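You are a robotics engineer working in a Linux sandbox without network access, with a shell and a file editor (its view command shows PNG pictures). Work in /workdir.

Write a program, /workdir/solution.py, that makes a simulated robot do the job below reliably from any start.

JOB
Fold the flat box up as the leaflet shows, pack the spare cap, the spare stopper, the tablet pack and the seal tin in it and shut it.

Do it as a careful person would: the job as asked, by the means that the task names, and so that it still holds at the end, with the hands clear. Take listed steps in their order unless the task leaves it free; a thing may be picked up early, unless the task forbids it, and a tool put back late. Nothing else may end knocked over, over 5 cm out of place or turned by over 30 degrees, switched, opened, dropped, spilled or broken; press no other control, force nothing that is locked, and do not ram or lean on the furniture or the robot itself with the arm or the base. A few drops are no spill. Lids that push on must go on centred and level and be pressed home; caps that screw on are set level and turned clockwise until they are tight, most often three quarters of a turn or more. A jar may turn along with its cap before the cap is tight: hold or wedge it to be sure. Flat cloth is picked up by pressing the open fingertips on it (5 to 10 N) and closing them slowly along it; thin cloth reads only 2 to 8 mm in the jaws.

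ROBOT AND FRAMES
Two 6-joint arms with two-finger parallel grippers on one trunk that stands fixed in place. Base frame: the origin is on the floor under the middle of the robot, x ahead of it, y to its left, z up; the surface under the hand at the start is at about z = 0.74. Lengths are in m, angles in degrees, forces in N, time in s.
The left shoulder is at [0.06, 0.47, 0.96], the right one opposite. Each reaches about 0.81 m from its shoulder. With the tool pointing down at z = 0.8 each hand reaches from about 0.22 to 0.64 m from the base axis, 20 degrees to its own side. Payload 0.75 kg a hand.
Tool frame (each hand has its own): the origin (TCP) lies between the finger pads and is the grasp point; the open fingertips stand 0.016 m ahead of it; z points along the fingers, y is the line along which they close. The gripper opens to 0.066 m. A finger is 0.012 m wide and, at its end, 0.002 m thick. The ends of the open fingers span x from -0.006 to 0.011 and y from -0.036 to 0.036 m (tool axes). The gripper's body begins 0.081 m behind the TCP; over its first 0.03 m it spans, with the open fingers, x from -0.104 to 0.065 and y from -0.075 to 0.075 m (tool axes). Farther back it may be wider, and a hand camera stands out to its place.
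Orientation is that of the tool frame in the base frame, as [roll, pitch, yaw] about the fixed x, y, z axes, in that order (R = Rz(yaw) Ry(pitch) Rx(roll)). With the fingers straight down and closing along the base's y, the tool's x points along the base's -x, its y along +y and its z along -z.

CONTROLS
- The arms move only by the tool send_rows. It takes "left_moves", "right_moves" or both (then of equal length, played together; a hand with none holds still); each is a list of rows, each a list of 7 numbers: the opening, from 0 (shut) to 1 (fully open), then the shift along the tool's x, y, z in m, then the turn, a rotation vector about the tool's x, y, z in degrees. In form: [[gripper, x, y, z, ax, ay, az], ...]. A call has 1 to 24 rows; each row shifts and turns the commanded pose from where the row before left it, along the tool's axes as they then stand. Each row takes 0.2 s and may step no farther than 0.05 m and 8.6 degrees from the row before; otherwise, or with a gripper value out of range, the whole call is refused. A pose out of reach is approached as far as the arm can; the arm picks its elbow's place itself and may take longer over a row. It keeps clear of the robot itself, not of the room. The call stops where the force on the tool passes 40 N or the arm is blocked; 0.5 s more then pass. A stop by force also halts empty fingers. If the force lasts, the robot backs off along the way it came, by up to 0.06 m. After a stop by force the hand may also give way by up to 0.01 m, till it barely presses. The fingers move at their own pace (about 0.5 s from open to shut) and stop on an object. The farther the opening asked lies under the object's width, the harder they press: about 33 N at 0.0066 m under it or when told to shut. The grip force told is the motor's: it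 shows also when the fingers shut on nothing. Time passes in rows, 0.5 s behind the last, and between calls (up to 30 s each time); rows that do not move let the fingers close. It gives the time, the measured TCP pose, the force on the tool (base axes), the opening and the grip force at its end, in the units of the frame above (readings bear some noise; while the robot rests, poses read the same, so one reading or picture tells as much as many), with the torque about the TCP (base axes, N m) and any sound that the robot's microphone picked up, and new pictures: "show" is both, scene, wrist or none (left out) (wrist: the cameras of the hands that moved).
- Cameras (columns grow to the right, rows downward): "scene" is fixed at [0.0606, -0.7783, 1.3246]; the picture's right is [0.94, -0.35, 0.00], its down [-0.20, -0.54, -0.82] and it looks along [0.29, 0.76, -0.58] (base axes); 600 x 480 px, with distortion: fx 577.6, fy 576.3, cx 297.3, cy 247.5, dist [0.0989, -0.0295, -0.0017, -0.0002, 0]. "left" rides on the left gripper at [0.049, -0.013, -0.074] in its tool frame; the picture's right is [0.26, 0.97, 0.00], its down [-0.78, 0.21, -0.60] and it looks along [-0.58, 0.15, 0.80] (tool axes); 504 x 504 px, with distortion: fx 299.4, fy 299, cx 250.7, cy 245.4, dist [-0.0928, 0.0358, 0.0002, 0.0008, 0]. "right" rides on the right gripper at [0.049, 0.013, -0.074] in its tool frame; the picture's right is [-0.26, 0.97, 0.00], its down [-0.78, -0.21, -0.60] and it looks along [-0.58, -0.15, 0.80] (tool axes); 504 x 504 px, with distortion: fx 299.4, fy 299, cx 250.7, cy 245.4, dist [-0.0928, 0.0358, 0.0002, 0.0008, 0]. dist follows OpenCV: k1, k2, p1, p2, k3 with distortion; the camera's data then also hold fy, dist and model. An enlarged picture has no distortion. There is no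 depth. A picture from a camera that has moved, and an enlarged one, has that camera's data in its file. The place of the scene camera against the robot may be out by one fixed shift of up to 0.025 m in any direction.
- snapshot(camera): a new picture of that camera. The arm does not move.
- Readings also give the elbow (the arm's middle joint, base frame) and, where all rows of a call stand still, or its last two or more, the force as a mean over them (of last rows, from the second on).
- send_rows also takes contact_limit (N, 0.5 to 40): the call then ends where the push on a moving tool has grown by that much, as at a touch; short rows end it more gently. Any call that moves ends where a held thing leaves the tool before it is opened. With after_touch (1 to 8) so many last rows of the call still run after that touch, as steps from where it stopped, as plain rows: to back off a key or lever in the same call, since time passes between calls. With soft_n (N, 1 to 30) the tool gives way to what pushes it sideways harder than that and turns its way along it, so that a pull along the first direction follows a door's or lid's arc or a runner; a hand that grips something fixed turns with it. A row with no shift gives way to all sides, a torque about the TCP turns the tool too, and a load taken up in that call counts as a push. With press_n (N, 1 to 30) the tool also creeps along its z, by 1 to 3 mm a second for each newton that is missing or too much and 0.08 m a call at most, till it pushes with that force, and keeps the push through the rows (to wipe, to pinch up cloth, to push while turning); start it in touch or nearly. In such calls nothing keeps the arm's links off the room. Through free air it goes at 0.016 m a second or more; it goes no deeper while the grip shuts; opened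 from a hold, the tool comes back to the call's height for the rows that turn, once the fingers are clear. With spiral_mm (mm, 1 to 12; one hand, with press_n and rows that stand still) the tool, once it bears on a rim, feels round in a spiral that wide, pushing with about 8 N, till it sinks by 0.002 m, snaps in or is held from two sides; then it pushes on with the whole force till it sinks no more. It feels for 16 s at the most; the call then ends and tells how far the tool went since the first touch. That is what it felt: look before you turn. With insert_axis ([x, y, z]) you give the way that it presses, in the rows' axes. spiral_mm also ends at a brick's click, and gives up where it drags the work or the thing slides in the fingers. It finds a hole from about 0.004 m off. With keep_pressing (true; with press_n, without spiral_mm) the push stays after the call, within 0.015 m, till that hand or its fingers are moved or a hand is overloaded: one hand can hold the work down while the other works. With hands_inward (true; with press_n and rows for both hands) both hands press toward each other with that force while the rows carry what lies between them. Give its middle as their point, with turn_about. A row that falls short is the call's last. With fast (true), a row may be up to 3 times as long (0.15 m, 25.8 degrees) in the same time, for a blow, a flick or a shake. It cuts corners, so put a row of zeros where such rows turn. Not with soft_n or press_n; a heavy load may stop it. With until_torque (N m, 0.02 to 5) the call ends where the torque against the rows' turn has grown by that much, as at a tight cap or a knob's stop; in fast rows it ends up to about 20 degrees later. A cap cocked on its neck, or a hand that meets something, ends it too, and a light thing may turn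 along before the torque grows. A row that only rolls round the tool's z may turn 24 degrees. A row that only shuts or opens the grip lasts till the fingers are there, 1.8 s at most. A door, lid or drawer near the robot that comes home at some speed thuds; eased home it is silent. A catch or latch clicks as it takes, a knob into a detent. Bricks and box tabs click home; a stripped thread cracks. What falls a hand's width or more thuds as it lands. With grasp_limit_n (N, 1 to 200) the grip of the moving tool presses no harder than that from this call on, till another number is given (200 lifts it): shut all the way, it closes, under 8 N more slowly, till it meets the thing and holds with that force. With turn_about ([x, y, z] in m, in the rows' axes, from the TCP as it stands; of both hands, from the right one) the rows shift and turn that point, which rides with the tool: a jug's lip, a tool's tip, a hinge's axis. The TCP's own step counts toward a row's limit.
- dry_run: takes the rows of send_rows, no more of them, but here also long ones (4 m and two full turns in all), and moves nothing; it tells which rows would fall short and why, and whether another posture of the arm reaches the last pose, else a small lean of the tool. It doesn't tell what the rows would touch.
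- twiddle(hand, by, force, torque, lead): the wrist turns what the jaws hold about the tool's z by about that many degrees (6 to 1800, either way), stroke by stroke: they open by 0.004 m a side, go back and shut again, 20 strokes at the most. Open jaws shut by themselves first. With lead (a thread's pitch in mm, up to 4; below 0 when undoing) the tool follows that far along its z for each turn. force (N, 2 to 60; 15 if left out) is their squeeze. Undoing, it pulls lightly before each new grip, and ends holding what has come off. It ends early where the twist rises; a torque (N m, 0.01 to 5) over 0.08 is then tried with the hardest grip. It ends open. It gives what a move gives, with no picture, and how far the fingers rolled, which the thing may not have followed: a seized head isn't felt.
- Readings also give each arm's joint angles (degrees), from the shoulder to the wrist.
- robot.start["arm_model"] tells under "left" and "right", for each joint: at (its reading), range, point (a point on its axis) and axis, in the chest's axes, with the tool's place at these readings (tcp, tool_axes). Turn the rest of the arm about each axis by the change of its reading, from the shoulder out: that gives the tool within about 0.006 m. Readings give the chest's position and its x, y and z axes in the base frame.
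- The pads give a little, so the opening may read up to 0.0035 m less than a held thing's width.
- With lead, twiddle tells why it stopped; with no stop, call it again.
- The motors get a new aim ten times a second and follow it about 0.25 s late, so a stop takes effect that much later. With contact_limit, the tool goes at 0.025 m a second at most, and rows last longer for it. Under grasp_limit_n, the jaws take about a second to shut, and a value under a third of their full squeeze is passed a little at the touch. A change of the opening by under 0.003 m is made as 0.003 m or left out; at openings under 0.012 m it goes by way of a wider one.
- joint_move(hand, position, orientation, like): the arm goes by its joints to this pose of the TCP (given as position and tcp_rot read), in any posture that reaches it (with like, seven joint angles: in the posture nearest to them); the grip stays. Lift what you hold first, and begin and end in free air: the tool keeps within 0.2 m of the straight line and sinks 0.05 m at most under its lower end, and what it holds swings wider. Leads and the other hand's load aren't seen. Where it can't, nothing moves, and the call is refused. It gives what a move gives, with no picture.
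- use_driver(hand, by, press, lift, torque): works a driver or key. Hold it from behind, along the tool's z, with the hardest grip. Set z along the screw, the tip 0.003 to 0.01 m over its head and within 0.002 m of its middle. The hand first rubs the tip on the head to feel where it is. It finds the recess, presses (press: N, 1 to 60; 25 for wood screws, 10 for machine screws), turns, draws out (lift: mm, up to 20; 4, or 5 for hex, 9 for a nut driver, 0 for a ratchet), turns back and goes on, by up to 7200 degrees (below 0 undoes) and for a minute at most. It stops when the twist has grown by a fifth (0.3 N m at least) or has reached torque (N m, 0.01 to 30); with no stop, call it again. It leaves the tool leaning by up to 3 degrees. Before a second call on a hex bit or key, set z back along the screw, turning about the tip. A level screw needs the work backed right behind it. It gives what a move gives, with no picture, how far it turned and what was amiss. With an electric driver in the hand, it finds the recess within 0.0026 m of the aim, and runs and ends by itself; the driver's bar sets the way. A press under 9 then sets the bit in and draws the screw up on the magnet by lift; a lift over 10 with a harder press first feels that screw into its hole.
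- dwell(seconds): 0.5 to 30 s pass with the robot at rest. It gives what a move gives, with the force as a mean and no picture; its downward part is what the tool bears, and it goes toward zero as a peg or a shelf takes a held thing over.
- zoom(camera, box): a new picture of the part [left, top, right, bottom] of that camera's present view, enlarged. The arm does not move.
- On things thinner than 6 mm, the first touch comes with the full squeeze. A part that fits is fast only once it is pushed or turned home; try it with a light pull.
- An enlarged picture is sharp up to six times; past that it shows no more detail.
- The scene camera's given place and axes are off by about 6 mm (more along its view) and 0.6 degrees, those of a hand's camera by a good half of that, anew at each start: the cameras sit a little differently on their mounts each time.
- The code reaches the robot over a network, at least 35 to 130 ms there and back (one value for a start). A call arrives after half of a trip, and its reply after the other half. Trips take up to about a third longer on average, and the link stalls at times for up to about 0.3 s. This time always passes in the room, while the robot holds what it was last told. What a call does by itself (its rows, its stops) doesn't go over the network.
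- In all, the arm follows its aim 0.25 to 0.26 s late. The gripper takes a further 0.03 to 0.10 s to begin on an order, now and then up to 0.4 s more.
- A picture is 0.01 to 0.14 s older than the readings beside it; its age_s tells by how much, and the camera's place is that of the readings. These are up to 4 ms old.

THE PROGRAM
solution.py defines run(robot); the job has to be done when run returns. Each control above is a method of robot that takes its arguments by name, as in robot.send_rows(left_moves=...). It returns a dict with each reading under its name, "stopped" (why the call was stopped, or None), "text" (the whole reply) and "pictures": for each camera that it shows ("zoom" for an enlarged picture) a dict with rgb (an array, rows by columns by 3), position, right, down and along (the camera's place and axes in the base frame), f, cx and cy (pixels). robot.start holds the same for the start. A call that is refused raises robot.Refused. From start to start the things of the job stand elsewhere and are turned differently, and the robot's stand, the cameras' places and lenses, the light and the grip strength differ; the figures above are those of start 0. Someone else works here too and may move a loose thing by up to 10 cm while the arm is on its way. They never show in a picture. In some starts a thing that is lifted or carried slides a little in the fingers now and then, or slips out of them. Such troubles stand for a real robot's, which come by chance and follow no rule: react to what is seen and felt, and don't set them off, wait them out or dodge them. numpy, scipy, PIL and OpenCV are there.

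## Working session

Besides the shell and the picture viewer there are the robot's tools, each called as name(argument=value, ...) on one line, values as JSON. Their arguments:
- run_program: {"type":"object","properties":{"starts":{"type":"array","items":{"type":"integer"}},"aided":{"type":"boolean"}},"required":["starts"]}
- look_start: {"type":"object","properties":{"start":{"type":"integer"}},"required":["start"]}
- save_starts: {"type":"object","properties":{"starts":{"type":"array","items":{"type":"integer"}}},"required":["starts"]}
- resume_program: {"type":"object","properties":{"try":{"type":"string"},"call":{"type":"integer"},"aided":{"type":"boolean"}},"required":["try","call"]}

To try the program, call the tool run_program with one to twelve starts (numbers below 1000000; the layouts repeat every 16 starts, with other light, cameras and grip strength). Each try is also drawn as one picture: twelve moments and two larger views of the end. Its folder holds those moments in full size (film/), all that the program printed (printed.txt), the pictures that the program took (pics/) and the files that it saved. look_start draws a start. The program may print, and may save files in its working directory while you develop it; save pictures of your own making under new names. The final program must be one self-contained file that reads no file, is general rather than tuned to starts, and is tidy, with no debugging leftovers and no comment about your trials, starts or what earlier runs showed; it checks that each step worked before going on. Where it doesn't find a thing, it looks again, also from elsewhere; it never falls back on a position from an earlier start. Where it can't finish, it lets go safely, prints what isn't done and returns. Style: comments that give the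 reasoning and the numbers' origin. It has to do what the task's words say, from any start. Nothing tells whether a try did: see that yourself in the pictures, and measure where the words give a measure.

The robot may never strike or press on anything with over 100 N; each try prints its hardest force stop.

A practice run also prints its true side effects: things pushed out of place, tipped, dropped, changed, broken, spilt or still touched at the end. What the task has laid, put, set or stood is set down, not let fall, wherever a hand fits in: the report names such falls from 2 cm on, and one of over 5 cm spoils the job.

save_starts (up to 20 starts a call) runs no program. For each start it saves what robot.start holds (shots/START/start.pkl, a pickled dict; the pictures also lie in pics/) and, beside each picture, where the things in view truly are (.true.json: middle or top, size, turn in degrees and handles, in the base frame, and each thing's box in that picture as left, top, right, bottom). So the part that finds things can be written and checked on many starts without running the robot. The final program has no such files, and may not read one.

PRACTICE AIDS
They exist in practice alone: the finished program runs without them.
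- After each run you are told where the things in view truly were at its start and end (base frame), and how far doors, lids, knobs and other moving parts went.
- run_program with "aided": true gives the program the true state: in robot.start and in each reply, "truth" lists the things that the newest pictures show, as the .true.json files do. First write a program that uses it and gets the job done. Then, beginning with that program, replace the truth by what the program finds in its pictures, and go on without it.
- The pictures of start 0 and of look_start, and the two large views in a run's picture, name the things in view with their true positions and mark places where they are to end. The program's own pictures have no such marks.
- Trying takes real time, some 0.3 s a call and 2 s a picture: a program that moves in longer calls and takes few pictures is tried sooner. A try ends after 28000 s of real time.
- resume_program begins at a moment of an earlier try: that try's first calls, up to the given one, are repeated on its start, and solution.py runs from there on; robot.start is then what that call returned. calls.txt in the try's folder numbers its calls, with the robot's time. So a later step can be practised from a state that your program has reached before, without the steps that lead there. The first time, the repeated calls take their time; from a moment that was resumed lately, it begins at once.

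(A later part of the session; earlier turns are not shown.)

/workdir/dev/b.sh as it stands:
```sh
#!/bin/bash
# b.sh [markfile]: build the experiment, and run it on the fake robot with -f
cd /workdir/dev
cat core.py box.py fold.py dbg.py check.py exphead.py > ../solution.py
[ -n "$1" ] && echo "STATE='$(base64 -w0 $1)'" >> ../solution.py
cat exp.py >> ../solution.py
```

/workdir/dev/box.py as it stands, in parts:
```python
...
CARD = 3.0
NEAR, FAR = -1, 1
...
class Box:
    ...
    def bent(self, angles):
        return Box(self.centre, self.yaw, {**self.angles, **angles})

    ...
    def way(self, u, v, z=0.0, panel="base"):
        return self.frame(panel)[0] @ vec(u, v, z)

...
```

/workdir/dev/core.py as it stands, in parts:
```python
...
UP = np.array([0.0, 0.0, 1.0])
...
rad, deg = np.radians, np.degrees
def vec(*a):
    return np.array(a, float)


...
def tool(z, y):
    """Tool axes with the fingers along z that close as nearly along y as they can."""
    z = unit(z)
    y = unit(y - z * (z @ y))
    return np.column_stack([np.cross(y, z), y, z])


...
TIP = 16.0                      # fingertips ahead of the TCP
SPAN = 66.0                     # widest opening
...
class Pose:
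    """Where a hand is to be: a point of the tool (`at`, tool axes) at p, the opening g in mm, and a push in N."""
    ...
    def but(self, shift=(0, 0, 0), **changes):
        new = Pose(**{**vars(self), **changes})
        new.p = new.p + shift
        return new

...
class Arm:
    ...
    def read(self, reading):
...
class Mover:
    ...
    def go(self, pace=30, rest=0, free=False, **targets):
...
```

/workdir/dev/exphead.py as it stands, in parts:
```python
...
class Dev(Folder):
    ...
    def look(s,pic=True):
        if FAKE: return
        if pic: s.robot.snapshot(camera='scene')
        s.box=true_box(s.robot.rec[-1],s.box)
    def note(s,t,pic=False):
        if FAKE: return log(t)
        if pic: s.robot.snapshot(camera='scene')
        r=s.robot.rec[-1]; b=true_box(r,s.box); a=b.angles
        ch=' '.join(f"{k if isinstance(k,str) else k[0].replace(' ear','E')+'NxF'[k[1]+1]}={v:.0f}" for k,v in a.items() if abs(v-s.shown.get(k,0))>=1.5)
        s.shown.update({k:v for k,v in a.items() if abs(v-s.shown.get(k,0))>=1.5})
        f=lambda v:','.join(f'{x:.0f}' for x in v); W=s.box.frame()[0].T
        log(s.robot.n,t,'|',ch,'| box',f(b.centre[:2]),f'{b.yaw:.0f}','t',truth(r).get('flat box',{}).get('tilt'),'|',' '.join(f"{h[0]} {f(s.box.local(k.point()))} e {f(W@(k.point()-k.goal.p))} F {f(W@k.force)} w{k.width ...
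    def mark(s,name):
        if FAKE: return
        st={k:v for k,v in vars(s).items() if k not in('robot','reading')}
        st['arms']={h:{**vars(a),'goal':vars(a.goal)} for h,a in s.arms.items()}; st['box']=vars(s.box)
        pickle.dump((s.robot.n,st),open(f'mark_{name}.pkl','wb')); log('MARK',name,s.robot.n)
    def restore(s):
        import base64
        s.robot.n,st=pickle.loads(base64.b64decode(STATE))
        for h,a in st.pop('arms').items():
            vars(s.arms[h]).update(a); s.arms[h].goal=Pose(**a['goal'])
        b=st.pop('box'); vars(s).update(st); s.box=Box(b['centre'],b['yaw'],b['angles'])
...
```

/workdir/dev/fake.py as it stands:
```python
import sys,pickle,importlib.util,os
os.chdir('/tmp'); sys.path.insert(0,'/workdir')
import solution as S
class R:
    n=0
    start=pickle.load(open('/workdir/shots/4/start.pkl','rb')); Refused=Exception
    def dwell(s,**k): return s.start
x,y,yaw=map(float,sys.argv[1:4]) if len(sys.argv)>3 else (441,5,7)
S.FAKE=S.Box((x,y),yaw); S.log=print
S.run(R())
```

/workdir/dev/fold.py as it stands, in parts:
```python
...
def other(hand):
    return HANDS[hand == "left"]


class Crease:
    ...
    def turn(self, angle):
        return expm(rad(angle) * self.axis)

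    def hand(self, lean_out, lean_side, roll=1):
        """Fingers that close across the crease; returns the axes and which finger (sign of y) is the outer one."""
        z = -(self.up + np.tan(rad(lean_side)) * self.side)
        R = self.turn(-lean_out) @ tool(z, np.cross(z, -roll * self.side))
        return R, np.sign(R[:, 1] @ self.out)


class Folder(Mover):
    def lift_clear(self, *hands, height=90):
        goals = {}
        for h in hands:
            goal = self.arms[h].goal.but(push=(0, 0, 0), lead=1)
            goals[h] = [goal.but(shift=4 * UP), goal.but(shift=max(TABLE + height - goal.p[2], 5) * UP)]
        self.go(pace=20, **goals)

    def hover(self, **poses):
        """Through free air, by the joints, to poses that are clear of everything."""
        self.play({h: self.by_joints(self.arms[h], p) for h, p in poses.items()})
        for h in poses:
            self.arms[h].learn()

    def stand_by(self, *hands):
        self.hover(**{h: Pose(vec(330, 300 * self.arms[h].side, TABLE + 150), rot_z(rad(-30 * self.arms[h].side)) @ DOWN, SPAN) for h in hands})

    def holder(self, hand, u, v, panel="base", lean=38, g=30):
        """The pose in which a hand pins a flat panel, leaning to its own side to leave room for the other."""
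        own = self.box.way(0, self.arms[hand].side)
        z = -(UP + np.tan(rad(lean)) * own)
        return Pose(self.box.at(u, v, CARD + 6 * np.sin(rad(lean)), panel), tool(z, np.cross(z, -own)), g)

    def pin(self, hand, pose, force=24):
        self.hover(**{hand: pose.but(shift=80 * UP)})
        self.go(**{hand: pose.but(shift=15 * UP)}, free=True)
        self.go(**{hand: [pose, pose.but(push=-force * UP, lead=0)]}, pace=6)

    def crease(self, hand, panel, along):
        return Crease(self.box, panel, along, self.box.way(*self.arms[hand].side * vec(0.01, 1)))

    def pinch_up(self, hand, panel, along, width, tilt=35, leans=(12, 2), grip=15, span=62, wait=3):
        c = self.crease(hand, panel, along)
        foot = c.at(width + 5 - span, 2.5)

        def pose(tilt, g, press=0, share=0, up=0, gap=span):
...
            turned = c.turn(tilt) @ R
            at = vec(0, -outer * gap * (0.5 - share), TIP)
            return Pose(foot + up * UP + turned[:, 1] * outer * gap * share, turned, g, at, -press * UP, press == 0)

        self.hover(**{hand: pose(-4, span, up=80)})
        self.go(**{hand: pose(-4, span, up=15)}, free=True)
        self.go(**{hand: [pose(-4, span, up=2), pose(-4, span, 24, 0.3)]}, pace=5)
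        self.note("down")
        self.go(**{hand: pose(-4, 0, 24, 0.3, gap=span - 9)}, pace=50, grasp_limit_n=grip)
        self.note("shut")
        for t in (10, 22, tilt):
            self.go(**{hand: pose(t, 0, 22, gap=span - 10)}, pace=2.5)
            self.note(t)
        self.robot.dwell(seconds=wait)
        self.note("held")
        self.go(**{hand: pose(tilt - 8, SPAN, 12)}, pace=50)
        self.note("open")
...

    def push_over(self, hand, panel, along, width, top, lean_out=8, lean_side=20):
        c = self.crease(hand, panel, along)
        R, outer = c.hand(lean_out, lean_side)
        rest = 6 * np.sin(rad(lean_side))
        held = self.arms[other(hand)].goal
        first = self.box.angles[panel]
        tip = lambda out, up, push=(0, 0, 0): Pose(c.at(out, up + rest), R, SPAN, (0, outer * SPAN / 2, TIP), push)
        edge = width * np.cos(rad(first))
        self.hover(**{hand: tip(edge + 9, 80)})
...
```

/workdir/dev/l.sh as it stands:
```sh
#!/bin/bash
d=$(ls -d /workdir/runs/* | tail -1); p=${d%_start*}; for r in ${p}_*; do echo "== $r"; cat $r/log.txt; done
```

resume_program(try="022_start4", call=62, aided=true)

```text
start 4: the program ran to its end; ended at 246 s after 33 calls; force stops 0; side effects: none; picture: runs/023_start4/film.png
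truly, at the start (base frame, m): flat box middle [0.441, 0.005, 0.741], turned -173.0 degrees; spare cap middle [0.39, 0.353, 0.752], turned 129.0 degrees; flat box inside top [0.442, 0.003, 0.743], turned -173.0 degrees; spare stopper middle [0.501, 0.221, 0.753], turned 144.0 degrees; tablet pack middle [0.339, -0.312, 0.75], turned -94.0 degrees; seal tin middle [0.435, -0.375, 0.749], turned -31.0 degrees; flat box wall top middle [0.426, 0.125, 0.741], turned to -0.0 degrees (shut 90.0, open 0.0); flat box inner wall middle [0.423, 0.149, 0.741], turned to 0.0 degrees (shut 90.0, open 0.0); flat box front wall middle [0.429, 0.1, 0.741], turned to -0.0 degrees (shut 90.0, open 0.0); flat box right front ear middle [0.317, 0.088, 0.741], turned to -0.0 degrees (shut 90.0, open 0.0); flat box right back ear middle [0.341, -0.103, 0.741], turned to 0.0 degrees (shut 90.0, open 0.0); flat box left front ear middle [0.541, 0.116, 0.741], turned to -0.0 degrees (shut 90.0, open 0.0); flat box right side middle [0.329, -0.009, 0.741], turned to 0.0 degrees (shut 90.0, open 0.0); flat box right lid wing middle [0.363, -0.195, 0.741], turned to 0.0 degrees (shut 90.0, open 0.0); flat box back wall middle [0.453, -0.09, 0.741], turned to -0.0 degrees (shut 90.0, open 0.0); flat box left side middle [0.554, 0.019, 0.741], turned to 0.0 degrees (shut 90.0, open 0.0)
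truly, at the end (base frame, m): flat box middle [0.403, 0.044, 0.742], turned -176.0 degrees; spare cap middle [0.39, 0.353, 0.752], turned 129.0 degrees; flat box inside top [0.403, 0.042, 0.743], turned -176.0 degrees; spare stopper middle [0.481, 0.42, 0.753], turned 143.0 degrees; tablet pack middle [0.329, -0.44, 0.75], turned -94.0 degrees; seal tin middle [0.435, -0.375, 0.749], turned -31.0 degrees; flat box lid flap middle [0.422, -0.228, 0.742], turned to 0.0 degrees (shut 90.0, open 0.0); flat box inner wall middle [0.393, 0.189, 0.742], turned to -0.0 degrees (shut 90.0, open 0.0); flat box right lid wing middle [0.313, -0.151, 0.742], turned to 0.1 degrees (shut 90.0, open 0.0); flat box wall top middle [0.395, 0.165, 0.742], turned to 0.1 degrees (shut 90.0, open 0.0); flat box right front ear middle [0.324, 0.111, 0.771], turned to 87.0 degrees (shut 90.0, open 0.0); flat box front wall middle [0.397, 0.14, 0.742], turned to 0.0 degrees (shut 90.0, open 0.0); flat box lid middle [0.416, -0.142, 0.741], turned to 0.0 degrees (shut 90.0, open 0.0); flat box left front ear middle [0.471, 0.122, 0.77], turned to 83.9 degrees (shut 90.0, open 0.0); flat box left lid wing middle [0.519, -0.138, 0.742], turned to 0.1 degrees (shut 90.0, open 0.0); flat box right back ear middle [0.331, -0.033, 0.77], turned to 87.5 degrees (shut 90.0, open 0.0)
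truly, parts that move: flat box wall top turns from 90 (shut) to 0 (open) degrees: -0 at the start, -0 to 0.1 on the way, 0.1 at the end; flat box inner wall turns from 90 (shut) to 0 (open) degrees: 0 at the start, 0 to 0 on the way, -0 at the end; flat box front wall turns from 90 (shut) to 0 (open) degrees: -0 at the start, -0 to -0 on the way, 0 at the end; flat box right front ear turns from 90 (shut) to 0 (open) degrees: -0 at the start, -0 to 151.9 on the way, 87 at the end; flat box right back ear turns from 90 (shut) to 0 (open) degrees: 0 at the start, 0 to 151.5 on the way, 87.5 at the end; flat box left front ear turns from 90 (shut) to 0 (open) degrees: -0 at the start, -0.3 to 145.9 on the way, 83.9 at the end; flat box right side turns from 90 (shut) to 0 (open) degrees: 0 at the start, 0 to 130.7 on the way, 68.3 at the end; flat box right lid wing turns from 90 (shut) to 0 (open) degrees: 0 at the start, 0 to 0.1 on the way, 0.1 at the end
```

```bash
/workdir/dev/l.sh
```

```text
== /workdir/runs/023_start4
63 start |  | box 404,45 4 t 0 | l 109,27,88 e -0,-2,-2 F 0,-1,-5 w66 r -1,-31,3 e -1,-1,-3 F 3,2,19 w31
66 top | sideN=77 frontEN=152 | box 403,45 4 t 0 | l -76,46,42 e -3,-0,-1 F -4,8,3 w0 r -1,-31,4 e -1,-1,-3 F 2,1,20 w31
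67 held | sideN=75 frontEN=150 | box 403,45 4 t 0 | l -76,46,42 e -3,-0,-1 F -4,8,3 w0 r -1,-31,4 e -1,-1,-3 F 2,1,20 w31
69 done | sideN=71 frontEN=87 | box 403,45 4 t 0 | l -72,92,90 e -1,1,-0 F -0,-1,-6 w0 r -1,-31,4 e -1,-1,-3 F 2,3,21 w31
72 top | sideF=80 frontEF=146 | box 403,44 4 t 0 | l 75,48,42 e 3,1,1 F -8,10,4 w0 r -0,-31,3 e -1,-1,-3 F 2,2,21 w31
73 held | sideF=78 | box 403,44 4 t 0 | l 75,48,42 e 3,1,1 F -8,10,4 w0 r -0,-31,3 e -1,-1,-3 F 2,2,21 w31
75 done | sideF=75 frontEF=84 | box 403,44 4 t 0 | l 69,92,88 e -0,-0,-2 F 1,-1,-6 w0 r -0,-31,3 e -1,-1,-3 F 2,1,20 w31
83 top | backEN=152 | box 403,44 4 t 0 | l -3,5,4 e -3,0,-3 F -0,1,12 w12 r -79,-45,44 e -3,2,0 F -5,-9,2 w0
84 held |  | box 403,44 4 t 0 | l -3,5,4 e -3,0,-3 F -0,1,12 w12 r -79,-45,44 e -3,2,0 F -5,-9,2 w0
86 done | sideN=68 backEN=88 | box 403,44 4 t 0 | l -3,5,3 e -3,0,-3 F -1,1,12 w12 r -74,-91,90 e -0,0,-0 F -0,0,-6 w0
89 top | sideF=72 backEF=142 | box 403,44 4 t 0 | l -3,5,3 e -3,0,-3 F -1,-0,12 w12 r 76,-48,43 e 3,-1,1 F -12,-12,1 w0
90 held |  | box 403,44 4 t 0 | l -3,5,3 e -3,0,-3 F -1,-0,12 w12 r 76,-48,43 e 3,-1,1 F -12,-12,1 w0
92 done | backEF=82 | box 403,44 4 t 0 | l -3,5,3 e -3,0,-3 F -0,-0,12 w12 r 69,-90,86 e -1,1,-4 F 1,-0,-6 w0
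95 end |  | box 403,44 4 t 0 | l -52,260,151 e 3,-0,1 F 7,-5,-2 w66 r -94,-336,151 e 2,2,1 F 7,3,-2 w66
MARK ears 95
```

```bash
cd /workdir/dev
python3 - <<'E'
s=open('fold.py').read()
a=s.index('    def pinch_up'); b=s.index('    def push_over')
s=s[:a]+'''    def pinch_up(self, hand, panel, along, width, tilts=(14, 26), leans=(12, 2), span=62):
        c = self.crease(hand, panel, along)
        foot = c.at(width + 5 - span, 2.5)

        def pose(tilt, g, press=0, share=0, up=0, gap=span):
            R, outer = c.hand(0, np.interp(tilt, (5, 30), leans), -1)
            turned = c.turn(tilt) @ R
            at = vec(0, -outer * gap * (0.5 - share), TIP)
            return Pose(foot + up * UP + turned[:, 1] * outer * gap * share, turned, g, at, -press * UP, press == 0)

        self.hover(**{hand: pose(-4, span, up=80)})
        self.go(**{hand: pose(-4, span, up=15)}, free=True)
        self.go(**{hand: pose(-4, span, up=2)}, pace=5)
        for tilt in tilts:
            self.go(**{hand: pose(-4, span, 24, 0.25)}, pace=6)
            self.note("down")
            self.go(**{hand: pose(-4, span - 12, 24, 0.25, gap=span - 6)}, pace=50, grasp_limit_n=12)
            self.note("shut")
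            gap = self.arms[hand].width
            self.arms[hand].goal.g = gap - 6
            self.go(**{hand: pose(tilt, gap - 6, 22, gap=gap)}, pace=3, grasp_limit_n=20)
            self.note(tilt)
            self.robot.dwell(seconds=2)
            self.note("held")
            self.go(**{hand: pose(tilt - 4, span, 16)}, pace=50)
            self.note("open")
        self.go(**{hand: [pose(10, SPAN, 0, up=10).but(shift=8 * c.out), pose(0, SPAN, up=80).but(shift=8 * c.out)]}, pace=15)

'''+s[b:]
s+='''
    def on_inner(self, front, bend, radius, off=1.5):
        """A point just off the inner wall's outer face, and the way into that face."""
        box = self.box.bent({"front": front, "top": bend, "inner": bend})
        return box.at(0, 124 + radius, CARD / 2 - off, "inner"), box.way(0, 0, 1, "inner")

    def across_front(self, lean):
        z = -(UP + np.tan(rad(lean)) * self.box.way(0, 1))
        return tool(z, self.box.way(0, 1))

    def roll_front(self):
        held = self.arms["right"].goal
        R = self.across_front(35)
        tip = lambda p, push=(0, 0, 0): Pose(p, R, SPAN, (0, SPAN / 2, TIP), push)
        self.hover(left=tip(self.box.at(0, 175, 80)))
        self.go(left=tip(self.box.at(0, 175, 12)), free=True)
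        self.go(left=[tip(self.box.at(0, 173, 0), -3 * UP), tip(self.box.at(0, 160, 0), -3 * UP)], pace=4)
        self.note("under")

        def arc(front, bend, radius=30, force=3):
            p, into = self.on_inner(front, bend, radius)
            return tip(p, force * into)

        def play(poses, pace):
            self.go(left=poses, right=[held.but(push=held.push - 0.7 * p.push * vec(1, 1, 0)) for p in poses], pace=pace)

        for steps in (((5, 4, 33), (10, 6, 31), (20, 10)), ((30, 15), (40, 20)), ((50, 25), (60, 30)), ((70, 35), (80, 40)), ((85, 50, 30, 5),)):
            play([arc(*s) for s in steps], 6)
            self.note(steps[-1])
        self.robot.dwell(seconds=3)
        play([arc(*s, 30, 0) for s in ((70, 40), (55, 30), (42, 22))], 10)
        self.note("back")
        self.go(left=self.arms["left"].goal.but(shift=self.box.way(0, 15, 50)))
        self.box = self.box.bent({"front": 50, "top": 28, "inner": 28})

    def tuck_inner(self):
        held = self.arms["right"].goal
        a = self.box.angles
        first = (a["front"], (a["top"] + a["inner"]) / 2)

        def arc(front, bend, force, lean, g, off=1.5):
            p, into = self.on_inner(front, bend, 30, off)
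            return Pose(p, self.across_front(lean), g, (0, -g / 2 - 1, TIP), force * into)

        def play(poses, pace, **options):
            self.go(left=poses, right=[held.but(push=held.push - 0.5 * p.push * vec(1, 1, 0) * (p.g > 44)) for p in poses], pace=pace, **options)

        start = arc(*first, 0, 20, 45, 12)
        self.hover(left=start.but(shift=40 * UP))
        self.go(left=start, free=True)
        play([arc(*first, 0, 20, 45), arc(70, 37, 3, 15, 45), arc(85, 45, 6, 10, 45)], 6, grasp_limit_n=25)
        self.note("flat")
        for step in ((88, 55, 8, 5, 38), (90, 65, 8, 0, 31), (90, 75, 5, 0, 23), (90, 83, 0, 0, 16)):
            play([arc(*step)], 4)
            self.note(step)
        self.go(left=arc(90, 90, 0, 0, 10).but(g=0), pace=50)
        self.note("pinched")
        self.robot.dwell(seconds=2)
        self.go(left=self.arms["left"].goal.but(g=30), pace=50)
        self.note("opened")
        self.lift_clear("left")
        self.box = self.box.bent({"front": 90, "top": 90, "inner": 90})
'''
open('fold.py','w').write(s)
E
cat > exp.py <<'E'
def main(robot):
    m=Dev(robot); m.restore(); m.look(); m.note('start')
    m.pinch_up('left','inner',0,41.2,tilts=(24,36),leans=(0,0))
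    m.look(False); m.note('pinched')
    m.pin('right',m.holder("right",0,-35),20)
    m.roll_front(); m.look(False); m.note('rolled',True); m.mark('rolled')
    m.tuck_inner()
    m.lift_clear('right'); m.stand_by('left','right'); m.note('end',True)
    m.mark('front')
E
./b.sh ../runs/023_start4/mark_ears.pkl; python3 fake.py | grep -v '^[a-z0-9]*$' | uniq
```

```text
   CLEAR pin 374 r ('back ear', 1):11(finger)
   CLEAR roll_front 517 r ('back ear', 1):11(finger)
   CLEAR roll_front 518 r ('back ear', 1):11(finger)
   CLEAR roll_front 519 r ('back ear', 1):11(finger)
   CLEAR play 527 r ('back ear', 1):11(finger)
(20, 10)
   CLEAR play 527 r ('back ear', 1):11(finger)
(40, 20)
   CLEAR play 527 r ('back ear', 1):11(finger)
(60, 30)
   CLEAR play 527 r ('back ear', 1):11(finger)
(80, 40)
   CLEAR play 527 r ('back ear', 1):11(finger)
(85, 50, 30, 5)
   CLEAR play 527 r ('back ear', 1):11(finger)
   CLEAR roll_front 535 r ('back ear', 1):11(finger)
   CLEAR tuck_inner 551 r ('back ear', 1):11(finger)
   CLEAR tuck_inner 552 r ('back ear', 1):11(finger)
   CLEAR play 548 r ('back ear', 1):11(finger) l inner:8(finger)
   CLEAR play 548 l inner:0(finger) r ('back ear', 1):11(finger)
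(88, 55, 8, 5, 38)
   CLEAR play 548 l inner:0(finger) r ('back ear', 1):11(finger)
(90, 65, 8, 0, 31)
   CLEAR play 548 l inner:0(finger) r ('back ear', 1):11(finger)
(90, 75, 5, 0, 23)
   CLEAR play 548 l inner:0(finger) r ('back ear', 1):11(finger)
(90, 83, 0, 0, 16)
   CLEAR tuck_inner 558 l inner:0(finger) r ('back ear', 1):11(finger)
   CLEAR tuck_inner 561 l inner:0(finger) r ('back ear', 1):11(finger)
   CLEAR lift_clear 354 l inner:0(finger) r ('back ear', 1):11(finger)
   CLEAR lift_clear 354 r ('back ear', 1):11(finger)
```

```bash
cd /workdir/dev; sed -i 's/m.holder("right",0,-35)/m.holder("right",0,-35,g=14)/' exp.py; ./b.sh ../runs/023_start4/mark_ears.pkl
```

```text
(no output)
```

resume_program(try="023_start4", call=95, aided=true)

```text
start 4: the program ran to its end; ended at 324 s after 37 calls; force stops 1, the hardest at 40 N; side effects: sp box is still touched; sp box inner is still touched; picture: runs/024_start4/film.png
truly, at the start (base frame, m): flat box middle [0.441, 0.005, 0.741], turned -173.0 degrees; spare cap middle [0.39, 0.353, 0.752], turned 129.0 degrees; flat box inside top [0.442, 0.003, 0.743], turned -173.0 degrees; spare stopper middle [0.501, 0.221, 0.753], turned 144.0 degrees; tablet pack middle [0.339, -0.312, 0.75], turned -94.0 degrees; seal tin middle [0.435, -0.375, 0.749], turned -31.0 degrees; flat box wall top middle [0.426, 0.125, 0.741], turned to -0.0 degrees (shut 90.0, open 0.0); flat box inner wall middle [0.423, 0.149, 0.741], turned to 0.0 degrees (shut 90.0, open 0.0); flat box front wall middle [0.429, 0.1, 0.741], turned to -0.0 degrees (shut 90.0, open 0.0); flat box right front ear middle [0.317, 0.088, 0.741], turned to -0.0 degrees (shut 90.0, open 0.0); flat box right back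 ear middle [0.341, -0.103, 0.741], turned to 0.0 degrees (shut 90.0, open 0.0); flat box left front ear middle [0.541, 0.116, 0.741], turned to -0.0 degrees (shut 90.0, open 0.0); flat box right side middle [0.329, -0.009, 0.741], turned to 0.0 degrees (shut 90.0, open 0.0); flat box right lid wing middle [0.363, -0.195, 0.741], turned to 0.0 degrees (shut 90.0, open 0.0); flat box back wall middle [0.453, -0.09, 0.741], turned to -0.0 degrees (shut 90.0, open 0.0); flat box left side middle [0.554, 0.019, 0.741], turned to 0.0 degrees (shut 90.0, open 0.0)
truly, at the end (base frame, m): flat box middle [0.407, 0.042, 0.741], turned -176.0 degrees; flat box inside top [0.407, 0.04, 0.743], turned -176.0 degrees; seal tin middle [0.435, -0.375, 0.749], turned -31.0 degrees; flat box wall top middle [0.402, 0.107, 0.786], turned to 52.1 degrees (shut 90.0, open 0.0); flat box inner wall middle [0.404, 0.084, 0.793], turned to 15.8 degrees (shut 90.0, open 0.0); flat box front wall middle [0.402, 0.113, 0.763], turned to 98.1 degrees (shut 90.0, open 0.0); flat box back wall middle [0.414, -0.053, 0.742], turned to 0.0 degrees (shut 90.0, open 0.0); flat box right back ear middle [0.338, -0.035, 0.769], turned to 87.4 degrees (shut 90.0, open 0.0); flat box left back ear middle [0.486, -0.026, 0.769], turned to 82.2 degrees (shut 90.0, open 0.0); flat box right front ear middle [0.326, 0.091, 0.768], turned to 128.2 degrees (shut 90.0, open 0.0); flat box left front ear middle [0.48, 0.101, 0.768], turned to 128.5 degrees (shut 90.0, open 0.0); flat box right side middle [0.309, 0.035, 0.762], turned to 73.7 degrees (shut 90.0, open 0.0); flat box left side middle [0.504, 0.049, 0.762], turned to 73.5 degrees (shut 90.0, open 0.0); flat box lid middle [0.42, -0.144, 0.742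], turned to -0.0 degrees (shut 90.0, open 0.0); flat box right lid wing middle [0.317, -0.154, 0.742], turned to 0.1 degrees (shut 90.0, open 0.0); flat box left lid wing middle [0.523, -0.139, 0.742], turned to 0.1 degrees (shut 90.0, open 0.0)
truly, parts that move: flat box wall top turns from 90 (shut) to 0 (open) degrees: -0 at the start, -0 to 52.1 on the way, 52.1 at the end; flat box inner wall turns from 90 (shut) to 0 (open) degrees: 0 at the start, 0 to 19.4 on the way, 15.8 at the end; flat box front wall turns from 90 (shut) to 0 (open) degrees: -0 at the start, -0.1 to 100.1 on the way, 98.1 at the end; flat box right front ear turns from 90 (shut) to 0 (open) degrees: -0 at the start, -0 to 151.9 on the way, 128.2 at the end; flat box right back ear turns from 90 (shut) to 0 (open) degrees: 0 at the start, 0 to 151.5 on the way, 87.4 at the end; flat box left front ear turns from 90 (shut) to 0 (open) degrees: -0 at the start, -0.3 to 145.9 on the way, 128.5 at the end; flat box right side turns from 90 (shut) to 0 (open) degrees: 0 at the start, 0 to 76.8 on the way, 73.7 at the end; flat box right lid wing turns from 90 (shut) to 0 (open) degrees: 0 at the start, 0 to 0.1 on the way, 0.1 at the end
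```

```bash
/workdir/dev/l.sh
```

```text
== /workdir/runs/024_start4
96 start |  | box 403,44 4 t 0 | l -52,260,151 e 3,-0,1 F 7,-5,-2 w66 r -94,-336,151 e 2,2,1 F 7,3,-2 w66
100 down |  | box 403,44 4 t 0 | l -2,124,2 e -2,1,-1 F -1,-0,23 w63 r -96,-338,150 e 1,-0,0 F 4,3,-3 w66
101 shut |  | box 403,45 4 t 0 | l -2,125,1 e -2,3,-2 F -2,3,23 w52 r -96,-338,150 e 1,-0,0 F 4,1,-3 w66
102 24 | top=15 inner=17 | box 403,45 4 t 0 | l -1,113,2 e -1,5,-2 F -9,12,22 w49 r -97,-338,151 e 0,-0,1 F 4,2,-1 w66
103 held |  | box 403,45 4 t 0 | l -1,113,2 e -1,5,-2 F -9,12,22 w49 r -97,-338,151 e 0,-0,1 F 4,2,-1 w66
104 open | top=2 inner=3 | box 405,42 4 t 0 | l -0,110,2 e -0,2,-2 F 2,-3,16 w60 r -97,-338,151 e 0,-0,1 F 3,2,-2 w66
105 down |  | box 405,42 4 t 0 | l -0,126,1 e -0,3,-2 F 3,-2,25 w61 r -97,-338,151 e 0,-0,1 F 3,2,-2 w66
106 shut |  | box 405,46 4 t 0 | l 0,128,1 e 0,6,-2 F 0,0,22 w53 r -97,-339,151 e -0,-0,1 F 3,2,-1 w66
107 36 | top=29 inner=19 | box 405,46 4 t 0 | l 0,112,1 e 0,4,-3 F -8,12,22 w48 r -97,-339,151 e -0,-1,1 F 2,1,-2 w66
108 held |  | box 405,46 4 t 0 | l 0,112,1 e 0,4,-3 F -8,12,22 w48 r -97,-339,151 e -0,-1,1 F 2,1,-2 w66
109 open | top=11 inner=6 | box 407,44 4 t 0 | l 1,111,2 e 1,3,-2 F 2,-2,16 w59 r -97,-339,151 e -0,-1,1 F 1,2,-2 w66
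110 pinched |  | box 406,43 4 t 0 | l -4,116,84 e -1,-2,0 F 8,-8,-2 w64 r -100,-338,151 e -0,-1,1 F 2,1,-2 w66
118 under |  | box 406,43 4 t 0 | l 4,169,-1 e 4,9,-1 F -9,12,13 w64 r -0,-35,3 e -0,-0,-3 F 1,2,15 w14
119 (20, 10) | front=15 top=22 inner=13 | box 406,43 4 t 0 | l 2,143,39 e 2,-1,1 F -0,1,-8 w65 r -0,-35,3 e -0,-0,-3 F 0,-2,16 w14
120 (40, 20) | front=41 | box 406,43 4 t 0 | l 1,118,66 e 1,1,2 F 3,2,-6 w65 r -0,-35,3 e -0,-0,-3 F 4,-0,16 w14
121 (60, 30) | front=71 | box 406,43 4 t 0 | l -2,82,72 e -2,0,-0 F -6,8,3 w65 r -0,-35,3 e -0,-0,-3 F 2,-1,15 w14
122 (80, 40) | front=97 top=27 inner=15 frontEN=109 frontEF=114 | box 406,43 4 t 0 | l -0,51,63 e -0,0,2 F -6,8,7 w64 r -0,-35,3 e -0,-0,-3 F 1,1,14 w14
123 (85, 50, 30, 5) | front=100 top=44 inner=18 sideN=70 frontEN=129 frontEF=128 | box 406,43 4 t 0 | l 0,42,54 e 0,-1,6 F -9,9,16 w64 r -0,-35,3 e -0,-0,-3 F 0,1,15 w14
125 back | front=56 top=24 inner=8 frontEN=87 frontEF=84 | box 406,43 4 t 0 | l 2,112,68 e 2,-1,1 F 8,-6,-4 w64 r -0,-35,3 e -0,-0,-3 F -1,-0,15 w14
127 rolled |  | box 406,43 4 t 0 | l 0,128,116 e 0,0,0 F 1,-1,-5 w64 r -0,-35,3 e -0,-0,-3 F -0,1,16 w14
MARK rolled 127
130 flat | front=98 top=47 inner=15 sideN=73 frontEN=125 sideF=73 frontEF=122 | box 406,43 4 t 0 | l -0,47,54 e -0,3,0 F -9,13,11 w44 r -0,-35,3 e -0,-0,-3 F -1,-2,15 w14
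131 (88, 55, 8, 5, 38) | top=50 frontEN=127 frontEF=125 | box 406,43 4 t 0 | l 0,46,52 e 0,5,11 F -16,18,27 w38 r 0,-36,3 e 0,-1,-3 F 2,2,15 w14
   STOP 132 stopped in row 3 (left hand): the force on the tool passed its limit at 40 N (the readings are from after the 
```

```bash
cd /workdir/dev
python3 - <<'E'
s=open('fold.py').read()
s=s[:s.index('    def on_inner')]
s+='''    def on_inner(self, angles, g=0, lean=45, force=0, radius=33, off=1.5):
        """The left hand's inner fingertip on the inner wall's outer face, for these angles of the three creases."""
        box = self.box.bent(zip(("front", "top", "inner"), angles))
        R = tool(-(UP + np.tan(rad(lean)) * box.way(0, 1)), box.way(0, 1))
        return Pose(box.at(0, 124 + radius, CARD / 2 - off, "inner"), R, g, (0, -g / 2 - 1, TIP), force * box.way(0, 0, 1, "inner"))

    def against(self, hand, poses, pace, share=0.7, **options):
        """Moves one hand while the other, which pins the box, leans against its push."""
        held = self.arms[other(hand)].goal
        down = held.push * UP
        self.go(**{hand: poses, other(hand): [held.but(push=down - share * p.push * vec(1, 1, 0)) for p in poses]}, pace=pace, **options)

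    def crease_top(self):
        self.pin("right", self.holder("right", 0, 96, lean=36, g=12))
        start = self.on_inner((0, 0, 0), radius=52).but(shift=2 * UP)
        self.hover(left=start.but(shift=80 * UP))
        self.go(left=start.but(shift=12 * UP), free=True)
        self.go(left=[start, self.on_inner((0, 0, 0), radius=35).but(shift=2 * UP)], pace=5)
        self.note("under")
        for top in (30, 60, 80, 98):
            self.against("left", [self.on_inner((2, t, 18), force=6) for t in (top - 15, top)], 5)
            self.note(top)
        self.robot.dwell(seconds=3)
        self.against("left", [self.on_inner((0, t, 8)) for t in (80, 60, 48)], 8)
        self.box = self.box.bent({"top": 58, "inner": 9})
        self.lift_clear("right")

    def roll_front(self):
        self.pin("right", self.holder("right", 0, -20, g=12), 20)
        self.note("pinned")
        for steps in ((((0, 58, 9), 0, 40, 0), ((8, 68, 13), 0, 40, 3), ((20, 78, 16), 0, 40, 4)),
                      (((35, 78, 16), 10, 35, 4), ((50, 78, 16), 20, 30, 4)),
                      (((62, 78, 16), 30, 25, 4), ((75, 78, 16), 40, 20, 4)),
                      (((86, 80, 18), 45, 12, 5),),
                      (((88, 92, 28), 44, 6, 7),),
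                      (((89, 92, 45), 37, 2, 7),),
                      (((90, 92, 60), 29, 0, 5),),
                      (((90, 92, 75), 20, 0, 2),)):
            self.against("left", [self.on_inner(*s) for s in steps], 5, 0.5, grasp_limit_n=25)
            self.note(steps[-1])
        self.against("left", [self.on_inner((90, 90, 90), 10, 0).but(g=0)], 50)
        self.note("pinched")
        self.robot.dwell(seconds=2)
        self.go(left=self.arms["left"].goal.but(g=30), pace=50)
        self.note("opened")
        self.lift_clear("left")
        self.box = self.box.bent({"front": 90, "top": 90, "inner": 90})
'''
open('fold.py','w').write(s)
s=open('box.py').read()
s=s.replace("{**self.angles, **angles})","{**self.angles, **dict(angles)})")
open('box.py','w').write(s)
E
cat > exp.py <<'E'
def main(robot):
    m=Dev(robot); m.restore(); m.look(); m.note('start')
    m.pinch_up('left','inner',0,41.2,tilts=(24,36),leans=(0,0))
    m.look(False); m.note('pinched'); m.stand_by('left')
    m.crease_top(); m.look(False); m.note('creased'); m.mark('creased')
    m.roll_front(); m.look(False)
    m.lift_clear('right'); m.stand_by('left','right'); m.note('end',True)
    m.mark('front')
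E
./b.sh ../runs/023_start4/mark_ears.pkl; python3 fake.py | grep -v '^[a-z0-9(][^A-Z]*$' | uniq
```

```text
False); m.note('creased'); m.mark('creased')
    ~~~~~~~~~~~~^^
  File "/workdir/solution.py", line 517, in crease_top
    self.pin("right", self.holder("right", 0, 96, lean=36, g=12))
    ~~~~~~~~^^^^^^^^^^^^^^^^^^^^^^^^^^^^^^^^^^^^^^^^^^^^^^^^^^^^^
  File "/workdir/solution.py", line 373, in pin
    self.go(**{hand: pose.but(shift=15 * UP)}, free=True)
    ~~~~~~~^^^^^^^^^^^^^^^^^^^^^^^^^^^^^^^^^^^^^^^^^^^^^^
  File "/workdir/solution.py", line 263, in go
    paths = {h: self.straight(self.arms[h], t if isinstance(t, list) else [t], pace) for h, t in targets.items()}
                ~~~~~~~~~~~~~^^^^^^^^^^^^^^^^^^^^^^^^^^^^^^^^^^^^^^^^^^^^^^^^^^^^^^^
  File "/workdir/solution.py", line 216, in straight
    raise Trouble(f"the {arm.name} arm does not reach {step.p.round()} {deg(q).round()}")
solution.Trouble: the right arm does not reach [396. 140. 783.] [ 55.  67.  36.  26.  52. 125.]
```

```bash
cd /workdir/dev; python3 - <<'E'
s=open('fold.py').read()
a=s.index('    def crease_top'); b=s.index('        self.against("left", [self.on_inner((90, 90, 90)')
s=s[:a]+'''    def clamp_side(self):
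        """The right hand clamps the near side upright, its inner fingertip pinning the base."""
        c = self.crease("right", ("side", NEAR), 0)
        R, outer = c.hand(-3, 20)
        tip = lambda g, up, press=0: Pose(c.at(-4.5, up + 3.5), R, g, (0, -outer * g / 2, TIP), -press * UP, press == 0)
        self.hover(right=tip(44, 90).but(shift=-8 * c.out))
        self.go(right=[tip(44, 45).but(shift=-8 * c.out), tip(44, 8).but(shift=-2 * c.out)], pace=15, free=True)
        self.go(right=[tip(44, 0), tip(44, 0, 20)], pace=6)
        self.note("pressed")
        self.go(right=[tip(g, 0, 20) for g in (36, 28, 20, 12, 4, 0)], pace=8, grasp_limit_n=20)
        self.note("clamped")

    def roll_front(self):
        start = self.on_inner((0, 0, 0), radius=52).but(shift=2 * UP)
        self.hover(left=start.but(shift=80 * UP))
        self.go(left=start.but(shift=12 * UP), free=True)
        self.go(left=[start, self.on_inner((0, 0, 0), radius=35).but(shift=2 * UP)], pace=5)
        self.note("under")
        for steps in ((((3, 14, 8), 0, 45, 2), ((12, 20, 12), 0, 45, 3), ((25, 22, 13), 0, 40, 3)),
                      (((40, 22, 13), 10, 35, 3), ((55, 22, 13), 20, 30, 3)),
                      (((70, 22, 13), 30, 25, 3), ((88, 24, 14), 40, 20, 4)),
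                      (((89, 40, 17), 45, 15, 6), ((89, 55, 18), 45, 12, 6)),
                      (((89, 75, 20), 45, 10, 6),),
                      (((89, 92, 28), 44, 6, 7),),
                      (((89, 92, 45), 37, 2, 7),),
                      (((90, 92, 60), 29, 0, 5),),
                      (((90, 92, 75), 20, 0, 2),)):
            self.against("left", [self.on_inner(*s) for s in steps], 5, 0.5, grasp_limit_n=25)
            self.note(steps[-1])
'''+s[b:]
s=s.replace("return Pose(box.at(0, 124 + radius","return Pose(box.at(-20, 124 + radius")
open('fold.py','w').write(s)
E
cat > exp.py <<'E'
def main(robot):
    m=Dev(robot); m.restore(); m.look(); m.note('start')
    m.pinch_up('left','inner',0,41.2,tilts=(24,36),leans=(0,0))
    m.look(False); m.note('pinched'); m.stand_by('left'); m.mark('inner')
    m.clamp_side(); m.look(False)
    m.roll_front(); m.look(False)
    m.go(right=m.arms['right'].goal.but(g=24,push=(0,0,0)),pace=50)
    m.lift_clear('right'); m.stand_by('left','right'); m.note('end',True)
    m.mark('front')
E
./b.sh ../runs/023_start4/mark_ears.pkl; python3 fake.py | grep -v '^[a-z0-9(][^A-Z]*$' | uniq
```

```text
   CLEAR clamp_side 525 r ('side', -1):0(finger)
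   CLEAR roll_front 530 r ('side', -1):1(finger)
   CLEAR roll_front 531 r ('side', -1):1(finger)
   CLEAR roll_front 532 r ('side', -1):1(finger)
   CLEAR against 514 r ('side', -1):1(finger)
   CLEAR against 514 r ('side', -1):1(finger) hands:7(finger-cam)
   CLEAR against 514 hands:7(finger-cam) r ('side', -1):1(finger)
   CLEAR against 514 hands:9(finger-cam) r ('side', -1):1(finger)
   CLEAR against 514 hands:11(rail-rail) r ('side', -1):1(finger)
   CLEAR against 514 hands:8(rail-rail) r ('side', -1):1(finger)
   CLEAR against 514 hands:10(rail-rail) r ('side', -1):1(finger)
   CLEAR against 514 hands:12(rail-rail) l ('front ear', -1):10(finger) r ('side', -1):1(finger)
   CLEAR roll_front 548 hands:12(rail-rail) r ('side', -1):1(finger)
   CLEAR lift_clear 354 hands:10(finger-cam) r ('side', -1):1(finger)
   CLEAR main 699 hands:17(finger-cam) r ('side', -1):0(finger)
   CLEAR lift_clear 354 hands:9(rail-finger) r ('side', -1):2(finger)
   CLEAR stand_by 363 hands:15(rail-cam)
```

```bash
cd /workdir/dev; sed -i 's/c = self.crease("right", ("side", NEAR), 0)/c = self.crease("right", ("side", NEAR), -22)/; s/R, outer = c.hand(-3, 20)/R, outer = c.hand(-3, 24)/; s/box.at(-20, 124 + radius/box.at(0, 124 + radius/' fold.py; sed -i "s/m.lift_clear('right'); m.stand_by('left','right')/m.stand_by('left'); m.lift_clear('right'); m.stand_by('right')/" exp.py;  ./b.sh ../runs/023_start4/mark_ears.pkl; python3 fake.py | grep -v '^[a-z0-9(][^A-Z]*$' | sed "s/r ('side', -1):.(finger)//" | uniq | awk 'NF>3'
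```

```text
   CLEAR clamp_side 522 r ('back ear', -1):2(finger)
   CLEAR clamp_side 523 r ('back ear', -1):0(finger)
   CLEAR clamp_side 525 r ('back ear', -1):0(finger) 
   CLEAR roll_front 530  r ('back ear', -1):0(finger)
   CLEAR roll_front 531  r ('back ear', -1):0(finger)
   CLEAR roll_front 532  r ('back ear', -1):0(finger)
   CLEAR against 514  r ('back ear', -1):0(finger)
   CLEAR roll_front 548  r ('back ear', -1):0(finger)
   CLEAR lift_clear 354  r ('back ear', -1):0(finger)
   CLEAR main 699  r ('back ear', -1):0(finger)
   CLEAR stand_by 363  r ('back ear', -1):0(finger)
   CLEAR lift_clear 354  r ('back ear', -1):0(finger)
```

resume_program(try="023_start4", call=95, aided=true)

```text
start 4: the program ran to its end; ended at 330 s after 41 calls; force stops 0; side effects: none; picture: runs/025_start4/film.png
truly, at the start (base frame, m): flat box middle [0.441, 0.005, 0.741], turned -173.0 degrees; spare cap middle [0.39, 0.353, 0.752], turned 129.0 degrees; flat box inside top [0.442, 0.003, 0.743], turned -173.0 degrees; spare stopper middle [0.501, 0.221, 0.753], turned 144.0 degrees; tablet pack middle [0.339, -0.312, 0.75], turned -94.0 degrees; seal tin middle [0.435, -0.375, 0.749], turned -31.0 degrees; flat box wall top middle [0.426, 0.125, 0.741], turned to -0.0 degrees (shut 90.0, open 0.0); flat box inner wall middle [0.423, 0.149, 0.741], turned to 0.0 degrees (shut 90.0, open 0.0); flat box front wall middle [0.429, 0.1, 0.741], turned to -0.0 degrees (shut 90.0, open 0.0); flat box right front ear middle [0.317, 0.088, 0.741], turned to -0.0 degrees (shut 90.0, open 0.0); flat box right back ear middle [0.341, -0.103, 0.741], turned to 0.0 degrees (shut 90.0, open 0.0); flat box left front ear middle [0.541, 0.116,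 0.741], turned to -0.0 degrees (shut 90.0, open 0.0); flat box right side middle [0.329, -0.009, 0.741], turned to 0.0 degrees (shut 90.0, open 0.0); flat box right lid wing middle [0.363, -0.195, 0.741], turned to 0.0 degrees (shut 90.0, open 0.0); flat box back wall middle [0.453, -0.09, 0.741], turned to -0.0 degrees (shut 90.0, open 0.0); flat box left side middle [0.554, 0.019, 0.741], turned to 0.0 degrees (shut 90.0, open 0.0)
truly, at the end (base frame, m): flat box middle [0.413, 0.045, 0.742], turned -175.0 degrees; spare cap middle [0.396, 0.362, 0.752], turned 123.0 degrees; flat box inside top [0.413, 0.043, 0.743], turned -175.0 degrees; spare stopper middle [0.481, 0.42, 0.753], turned 143.0 degrees; tablet pack middle [0.329, -0.44, 0.75], turned -94.0 degrees; seal tin middle [0.435, -0.375, 0.749], turned -31.0 degrees; flat box inner wall middle [0.401, 0.189, 0.746], turned to -1.4 degrees (shut 90.0, open 0.0); flat box lid flap middle [0.435, -0.226, 0.742], turned to 0.0 degrees (shut 90.0, open 0.0); flat box right lid wing middle [0.325, -0.152, 0.742], turned to 0.1 degrees (shut 90.0, open 0.0); flat box wall top middle [0.403, 0.165, 0.742], turned to 9.4 degrees (shut 90.0, open 0.0); flat box right front ear middle [0.336, 0.111, 0.769], turned to 86.8 degrees (shut 90.0, open 0.0); flat box front wall middle [0.405, 0.14, 0.742], turned to 0.0 degrees (shut 90.0, open 0.0); flat box lid middle [0.428, -0.141, 0.741], turned to 0.0 degrees (shut 90.0, open 0.0); flat box left front ear middle [0.479, 0.124, 0.77], turned to 83.7 degrees (shut 90.0, open 0.0); flat box right back ear middle [0.345, -0.035, 0.768], turned to 81.2 degrees (shut 90.0, open 0.0); flat box right side middle [0.316, 0.037, 0.762], turned to 75.3 degrees (shut 90.0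, open 0.0)
truly, parts that move: flat box wall top turns from 90 (shut) to 0 (open) degrees: -0 at the start, -0 to 29.7 on the way, 9.4 at the end; flat box inner wall turns from 90 (shut) to 0 (open) degrees: 0 at the start, -4.4 to 14.7 on the way, -1.4 at the end; flat box front wall turns from 90 (shut) to 0 (open) degrees: -0 at the start, -0.1 to -0 on the way, 0 at the end; flat box right front ear turns from 90 (shut) to 0 (open) degrees: -0 at the start, -0 to 87 on the way, 86.8 at the end; flat box right back ear turns from 90 (shut) to 0 (open) degrees: 0 at the start, 0 to 87.5 on the way, 81.2 at the end; flat box left front ear turns from 90 (shut) to 0 (open) degrees: -0 at the start, -0 to 83.9 on the way, 83.7 at the end; flat box right side turns from 90 (shut) to 0 (open) degrees: 0 at the start, 0 to 92.1 on the way, 75.3 at the end; flat box right lid wing turns from 90 (shut) to 0 (open) degrees: 0 at the start, 0 to 0.1 on the way, 0.1 at the end
```

```bash
/workdir/dev/l.sh | sed -n '/pinched/,$p'
```

```text
110 pinched |  | box 407,41 5 t 0 | l -2,119,83 e 0,-1,-1 F 7,-9,-2 w65 r -107,-334,151 e -0,-1,1 F 2,2,-1 w66
MARK inner 111
114 pressed | backEN=82 | box 407,41 5 t 0 | l -54,265,151 e 0,0,1 F 3,-4,-3 w65 r -87,-23,3 e 0,-1,-2 F 6,6,15 w43
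115 clamped | sideN=92 | box 402,39 5 t 0 | l -54,265,151 e 0,1,1 F 4,-2,-2 w65 r -95,-26,3 e -8,-4,-2 F -9,-11,24 w2
118 under | top=4 inner=-4 | box 402,40 5 t 0 | l 1,160,3 e 1,1,1 F -5,4,7 w0 r -89,-23,3 e -7,-3,-2 F -6,-7,24 w2
119 ((25, 22, 13), 0, 40, 3) | top=9 inner=-2 | box 402,40 5 t 0 | l -3,130,57 e -3,-6,4 F -0,1,-6 w0 r -89,-23,3 e -7,-2,-2 F -7,-10,22 w2
120 ((55, 22, 13), 20, 30, 3) |  | box 403,41 5 t 0 | l -4,96,79 e -4,-6,3 F -0,0,-6 w20 r -89,-23,3 e -7,-2,-2 F -6,-9,22 w2
121 ((88, 24, 14), 40, 20, 4) |  | box 403,41 5 t 0 | l -7,50,79 e -7,-5,1 F -5,6,1 w41 r -89,-22,3 e -7,-2,-2 F -5,-8,21 w2
122 ((89, 55, 18), 45, 12, 6) |  | box 403,41 5 t 0 | l -6,38,56 e -6,-0,-4 F -6,8,2 w44 r -89,-22,3 e -7,-2,-2 F -1,-1,20 w2
123 ((89, 75, 20), 45, 10, 6) |  | box 403,41 5 t 0 | l -4,40,39 e -4,5,-6 F -6,8,2 w44 r -89,-22,3 e -7,-2,-2 F -2,-0,21 w2
124 ((89, 92, 28), 44, 6, 7) |  | box 403,41 5 t 0 | l 0,50,22 e 0,12,-7 F -6,7,2 w44 r -88,-22,3 e -7,-2,-2 F 0,3,21 w2
125 ((89, 92, 45), 37, 2, 7) |  | box 403,41 5 t 0 | l 4,58,14 e 4,14,-8 F -7,9,2 w37 r -88,-22,3 e -7,-2,-2 F 1,4,22 w2
126 ((90, 92, 60), 29, 0, 5) |  | box 403,41 5 t 0 | l 4,62,12 e 4,11,-4 F -6,9,2 w29 r -88,-22,3 e -6,-2,-2 F -1,0,22 w2
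127 ((90, 92, 75), 20, 0, 2) |  | box 403,41 5 t 0 | l 3,64,9 e 3,6,-3 F 4,-4,-1 w20 r -88,-22,3 e -6,-2,-2 F -3,-1,20 w2
128 pinched |  | box 403,41 5 t 0 | l 0,66,12 e 0,-0,0 F 7,-10,-5 w0 r -88,-22,3 e -6,-2,-2 F -4,-5,20 w2
130 opened |  | box 403,42 5 t 0 | l -0,66,12 e -0,-0,1 F 7,-10,-5 w30 r -88,-22,3 e -6,-2,-2 F -4,-4,20 w2
136 end | sideN=75 | box 413,45 5 t 0 | l -50,264,151 e 1,0,1 F 4,-4,-2 w66 r -101,-334,150 e 1,0,0 F 7,4,-3 w64
MARK front 136
```

```bash
/workdir/dev/l.sh | sed -n '2,12p' | cut -c1-110
```

```text
96 start |  | box 403,44 4 t 0 | l -52,260,151 e 3,-0,1 F 7,-5,-2 w66 r -94,-336,151 e 2,2,1 F 7,3,-2 w66
100 down |  | box 403,44 4 t 0 | l -2,124,2 e -2,0,-1 F 1,-1,21 w62 r -96,-338,150 e 1,-0,0 F 5,3,-2 w66
101 shut |  | box 403,45 4 t 0 | l -2,127,1 e -2,5,-2 F -4,5,23 w51 r -96,-338,150 e 1,-0,0 F 4,3,-2 w66
102 24 | top=17 inner=15 | box 403,45 4 t 0 | l -1,114,1 e -1,6,-3 F -9,13,24 w48 r -97,-338,151 e 0,-0,1 F 4,
103 held |  | box 403,45 4 t 0 | l -1,114,1 e -1,6,-3 F -9,13,24 w48 r -97,-338,151 e 0,-0,1 F 4,3,-1 w66
104 open | top=3 inner=-1 | box 406,41 4 t 0 | l 1,110,2 e 1,2,-2 F 3,-2,15 w60 r -97,-339,151 e 0,-1,1 F 4,2,
105 down |  | box 406,41 4 t 0 | l 1,126,1 e 1,2,-2 F 4,-3,24 w62 r -97,-339,151 e 0,-1,1 F 3,3,-2 w66
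106 shut |  | box 406,44 4 t 0 | l 1,128,1 e 1,6,-2 F -1,3,24 w53 r -97,-339,151 e -0,-1,1 F 3,1,-2 w66
107 36 | top=30 inner=14 | box 406,45 4 t 0 | l 1,114,1 e 1,6,-3 F -9,15,24 w46 r -97,-339,151 e -0,-1,1 F 3,1
108 held |  | box 406,45 4 t 0 | l 1,114,1 e 1,6,-3 F -9,15,24 w46 r -97,-339,151 e -0,-1,1 F 3,1,-2 w66
109 open | top=11 inner=-1 | box 408,41 4 t 0 | l 3,111,2 e 3,3,-2 F 3,-2,15 w60 r -97,-339,151 e -0,-1,1 F 3,
```

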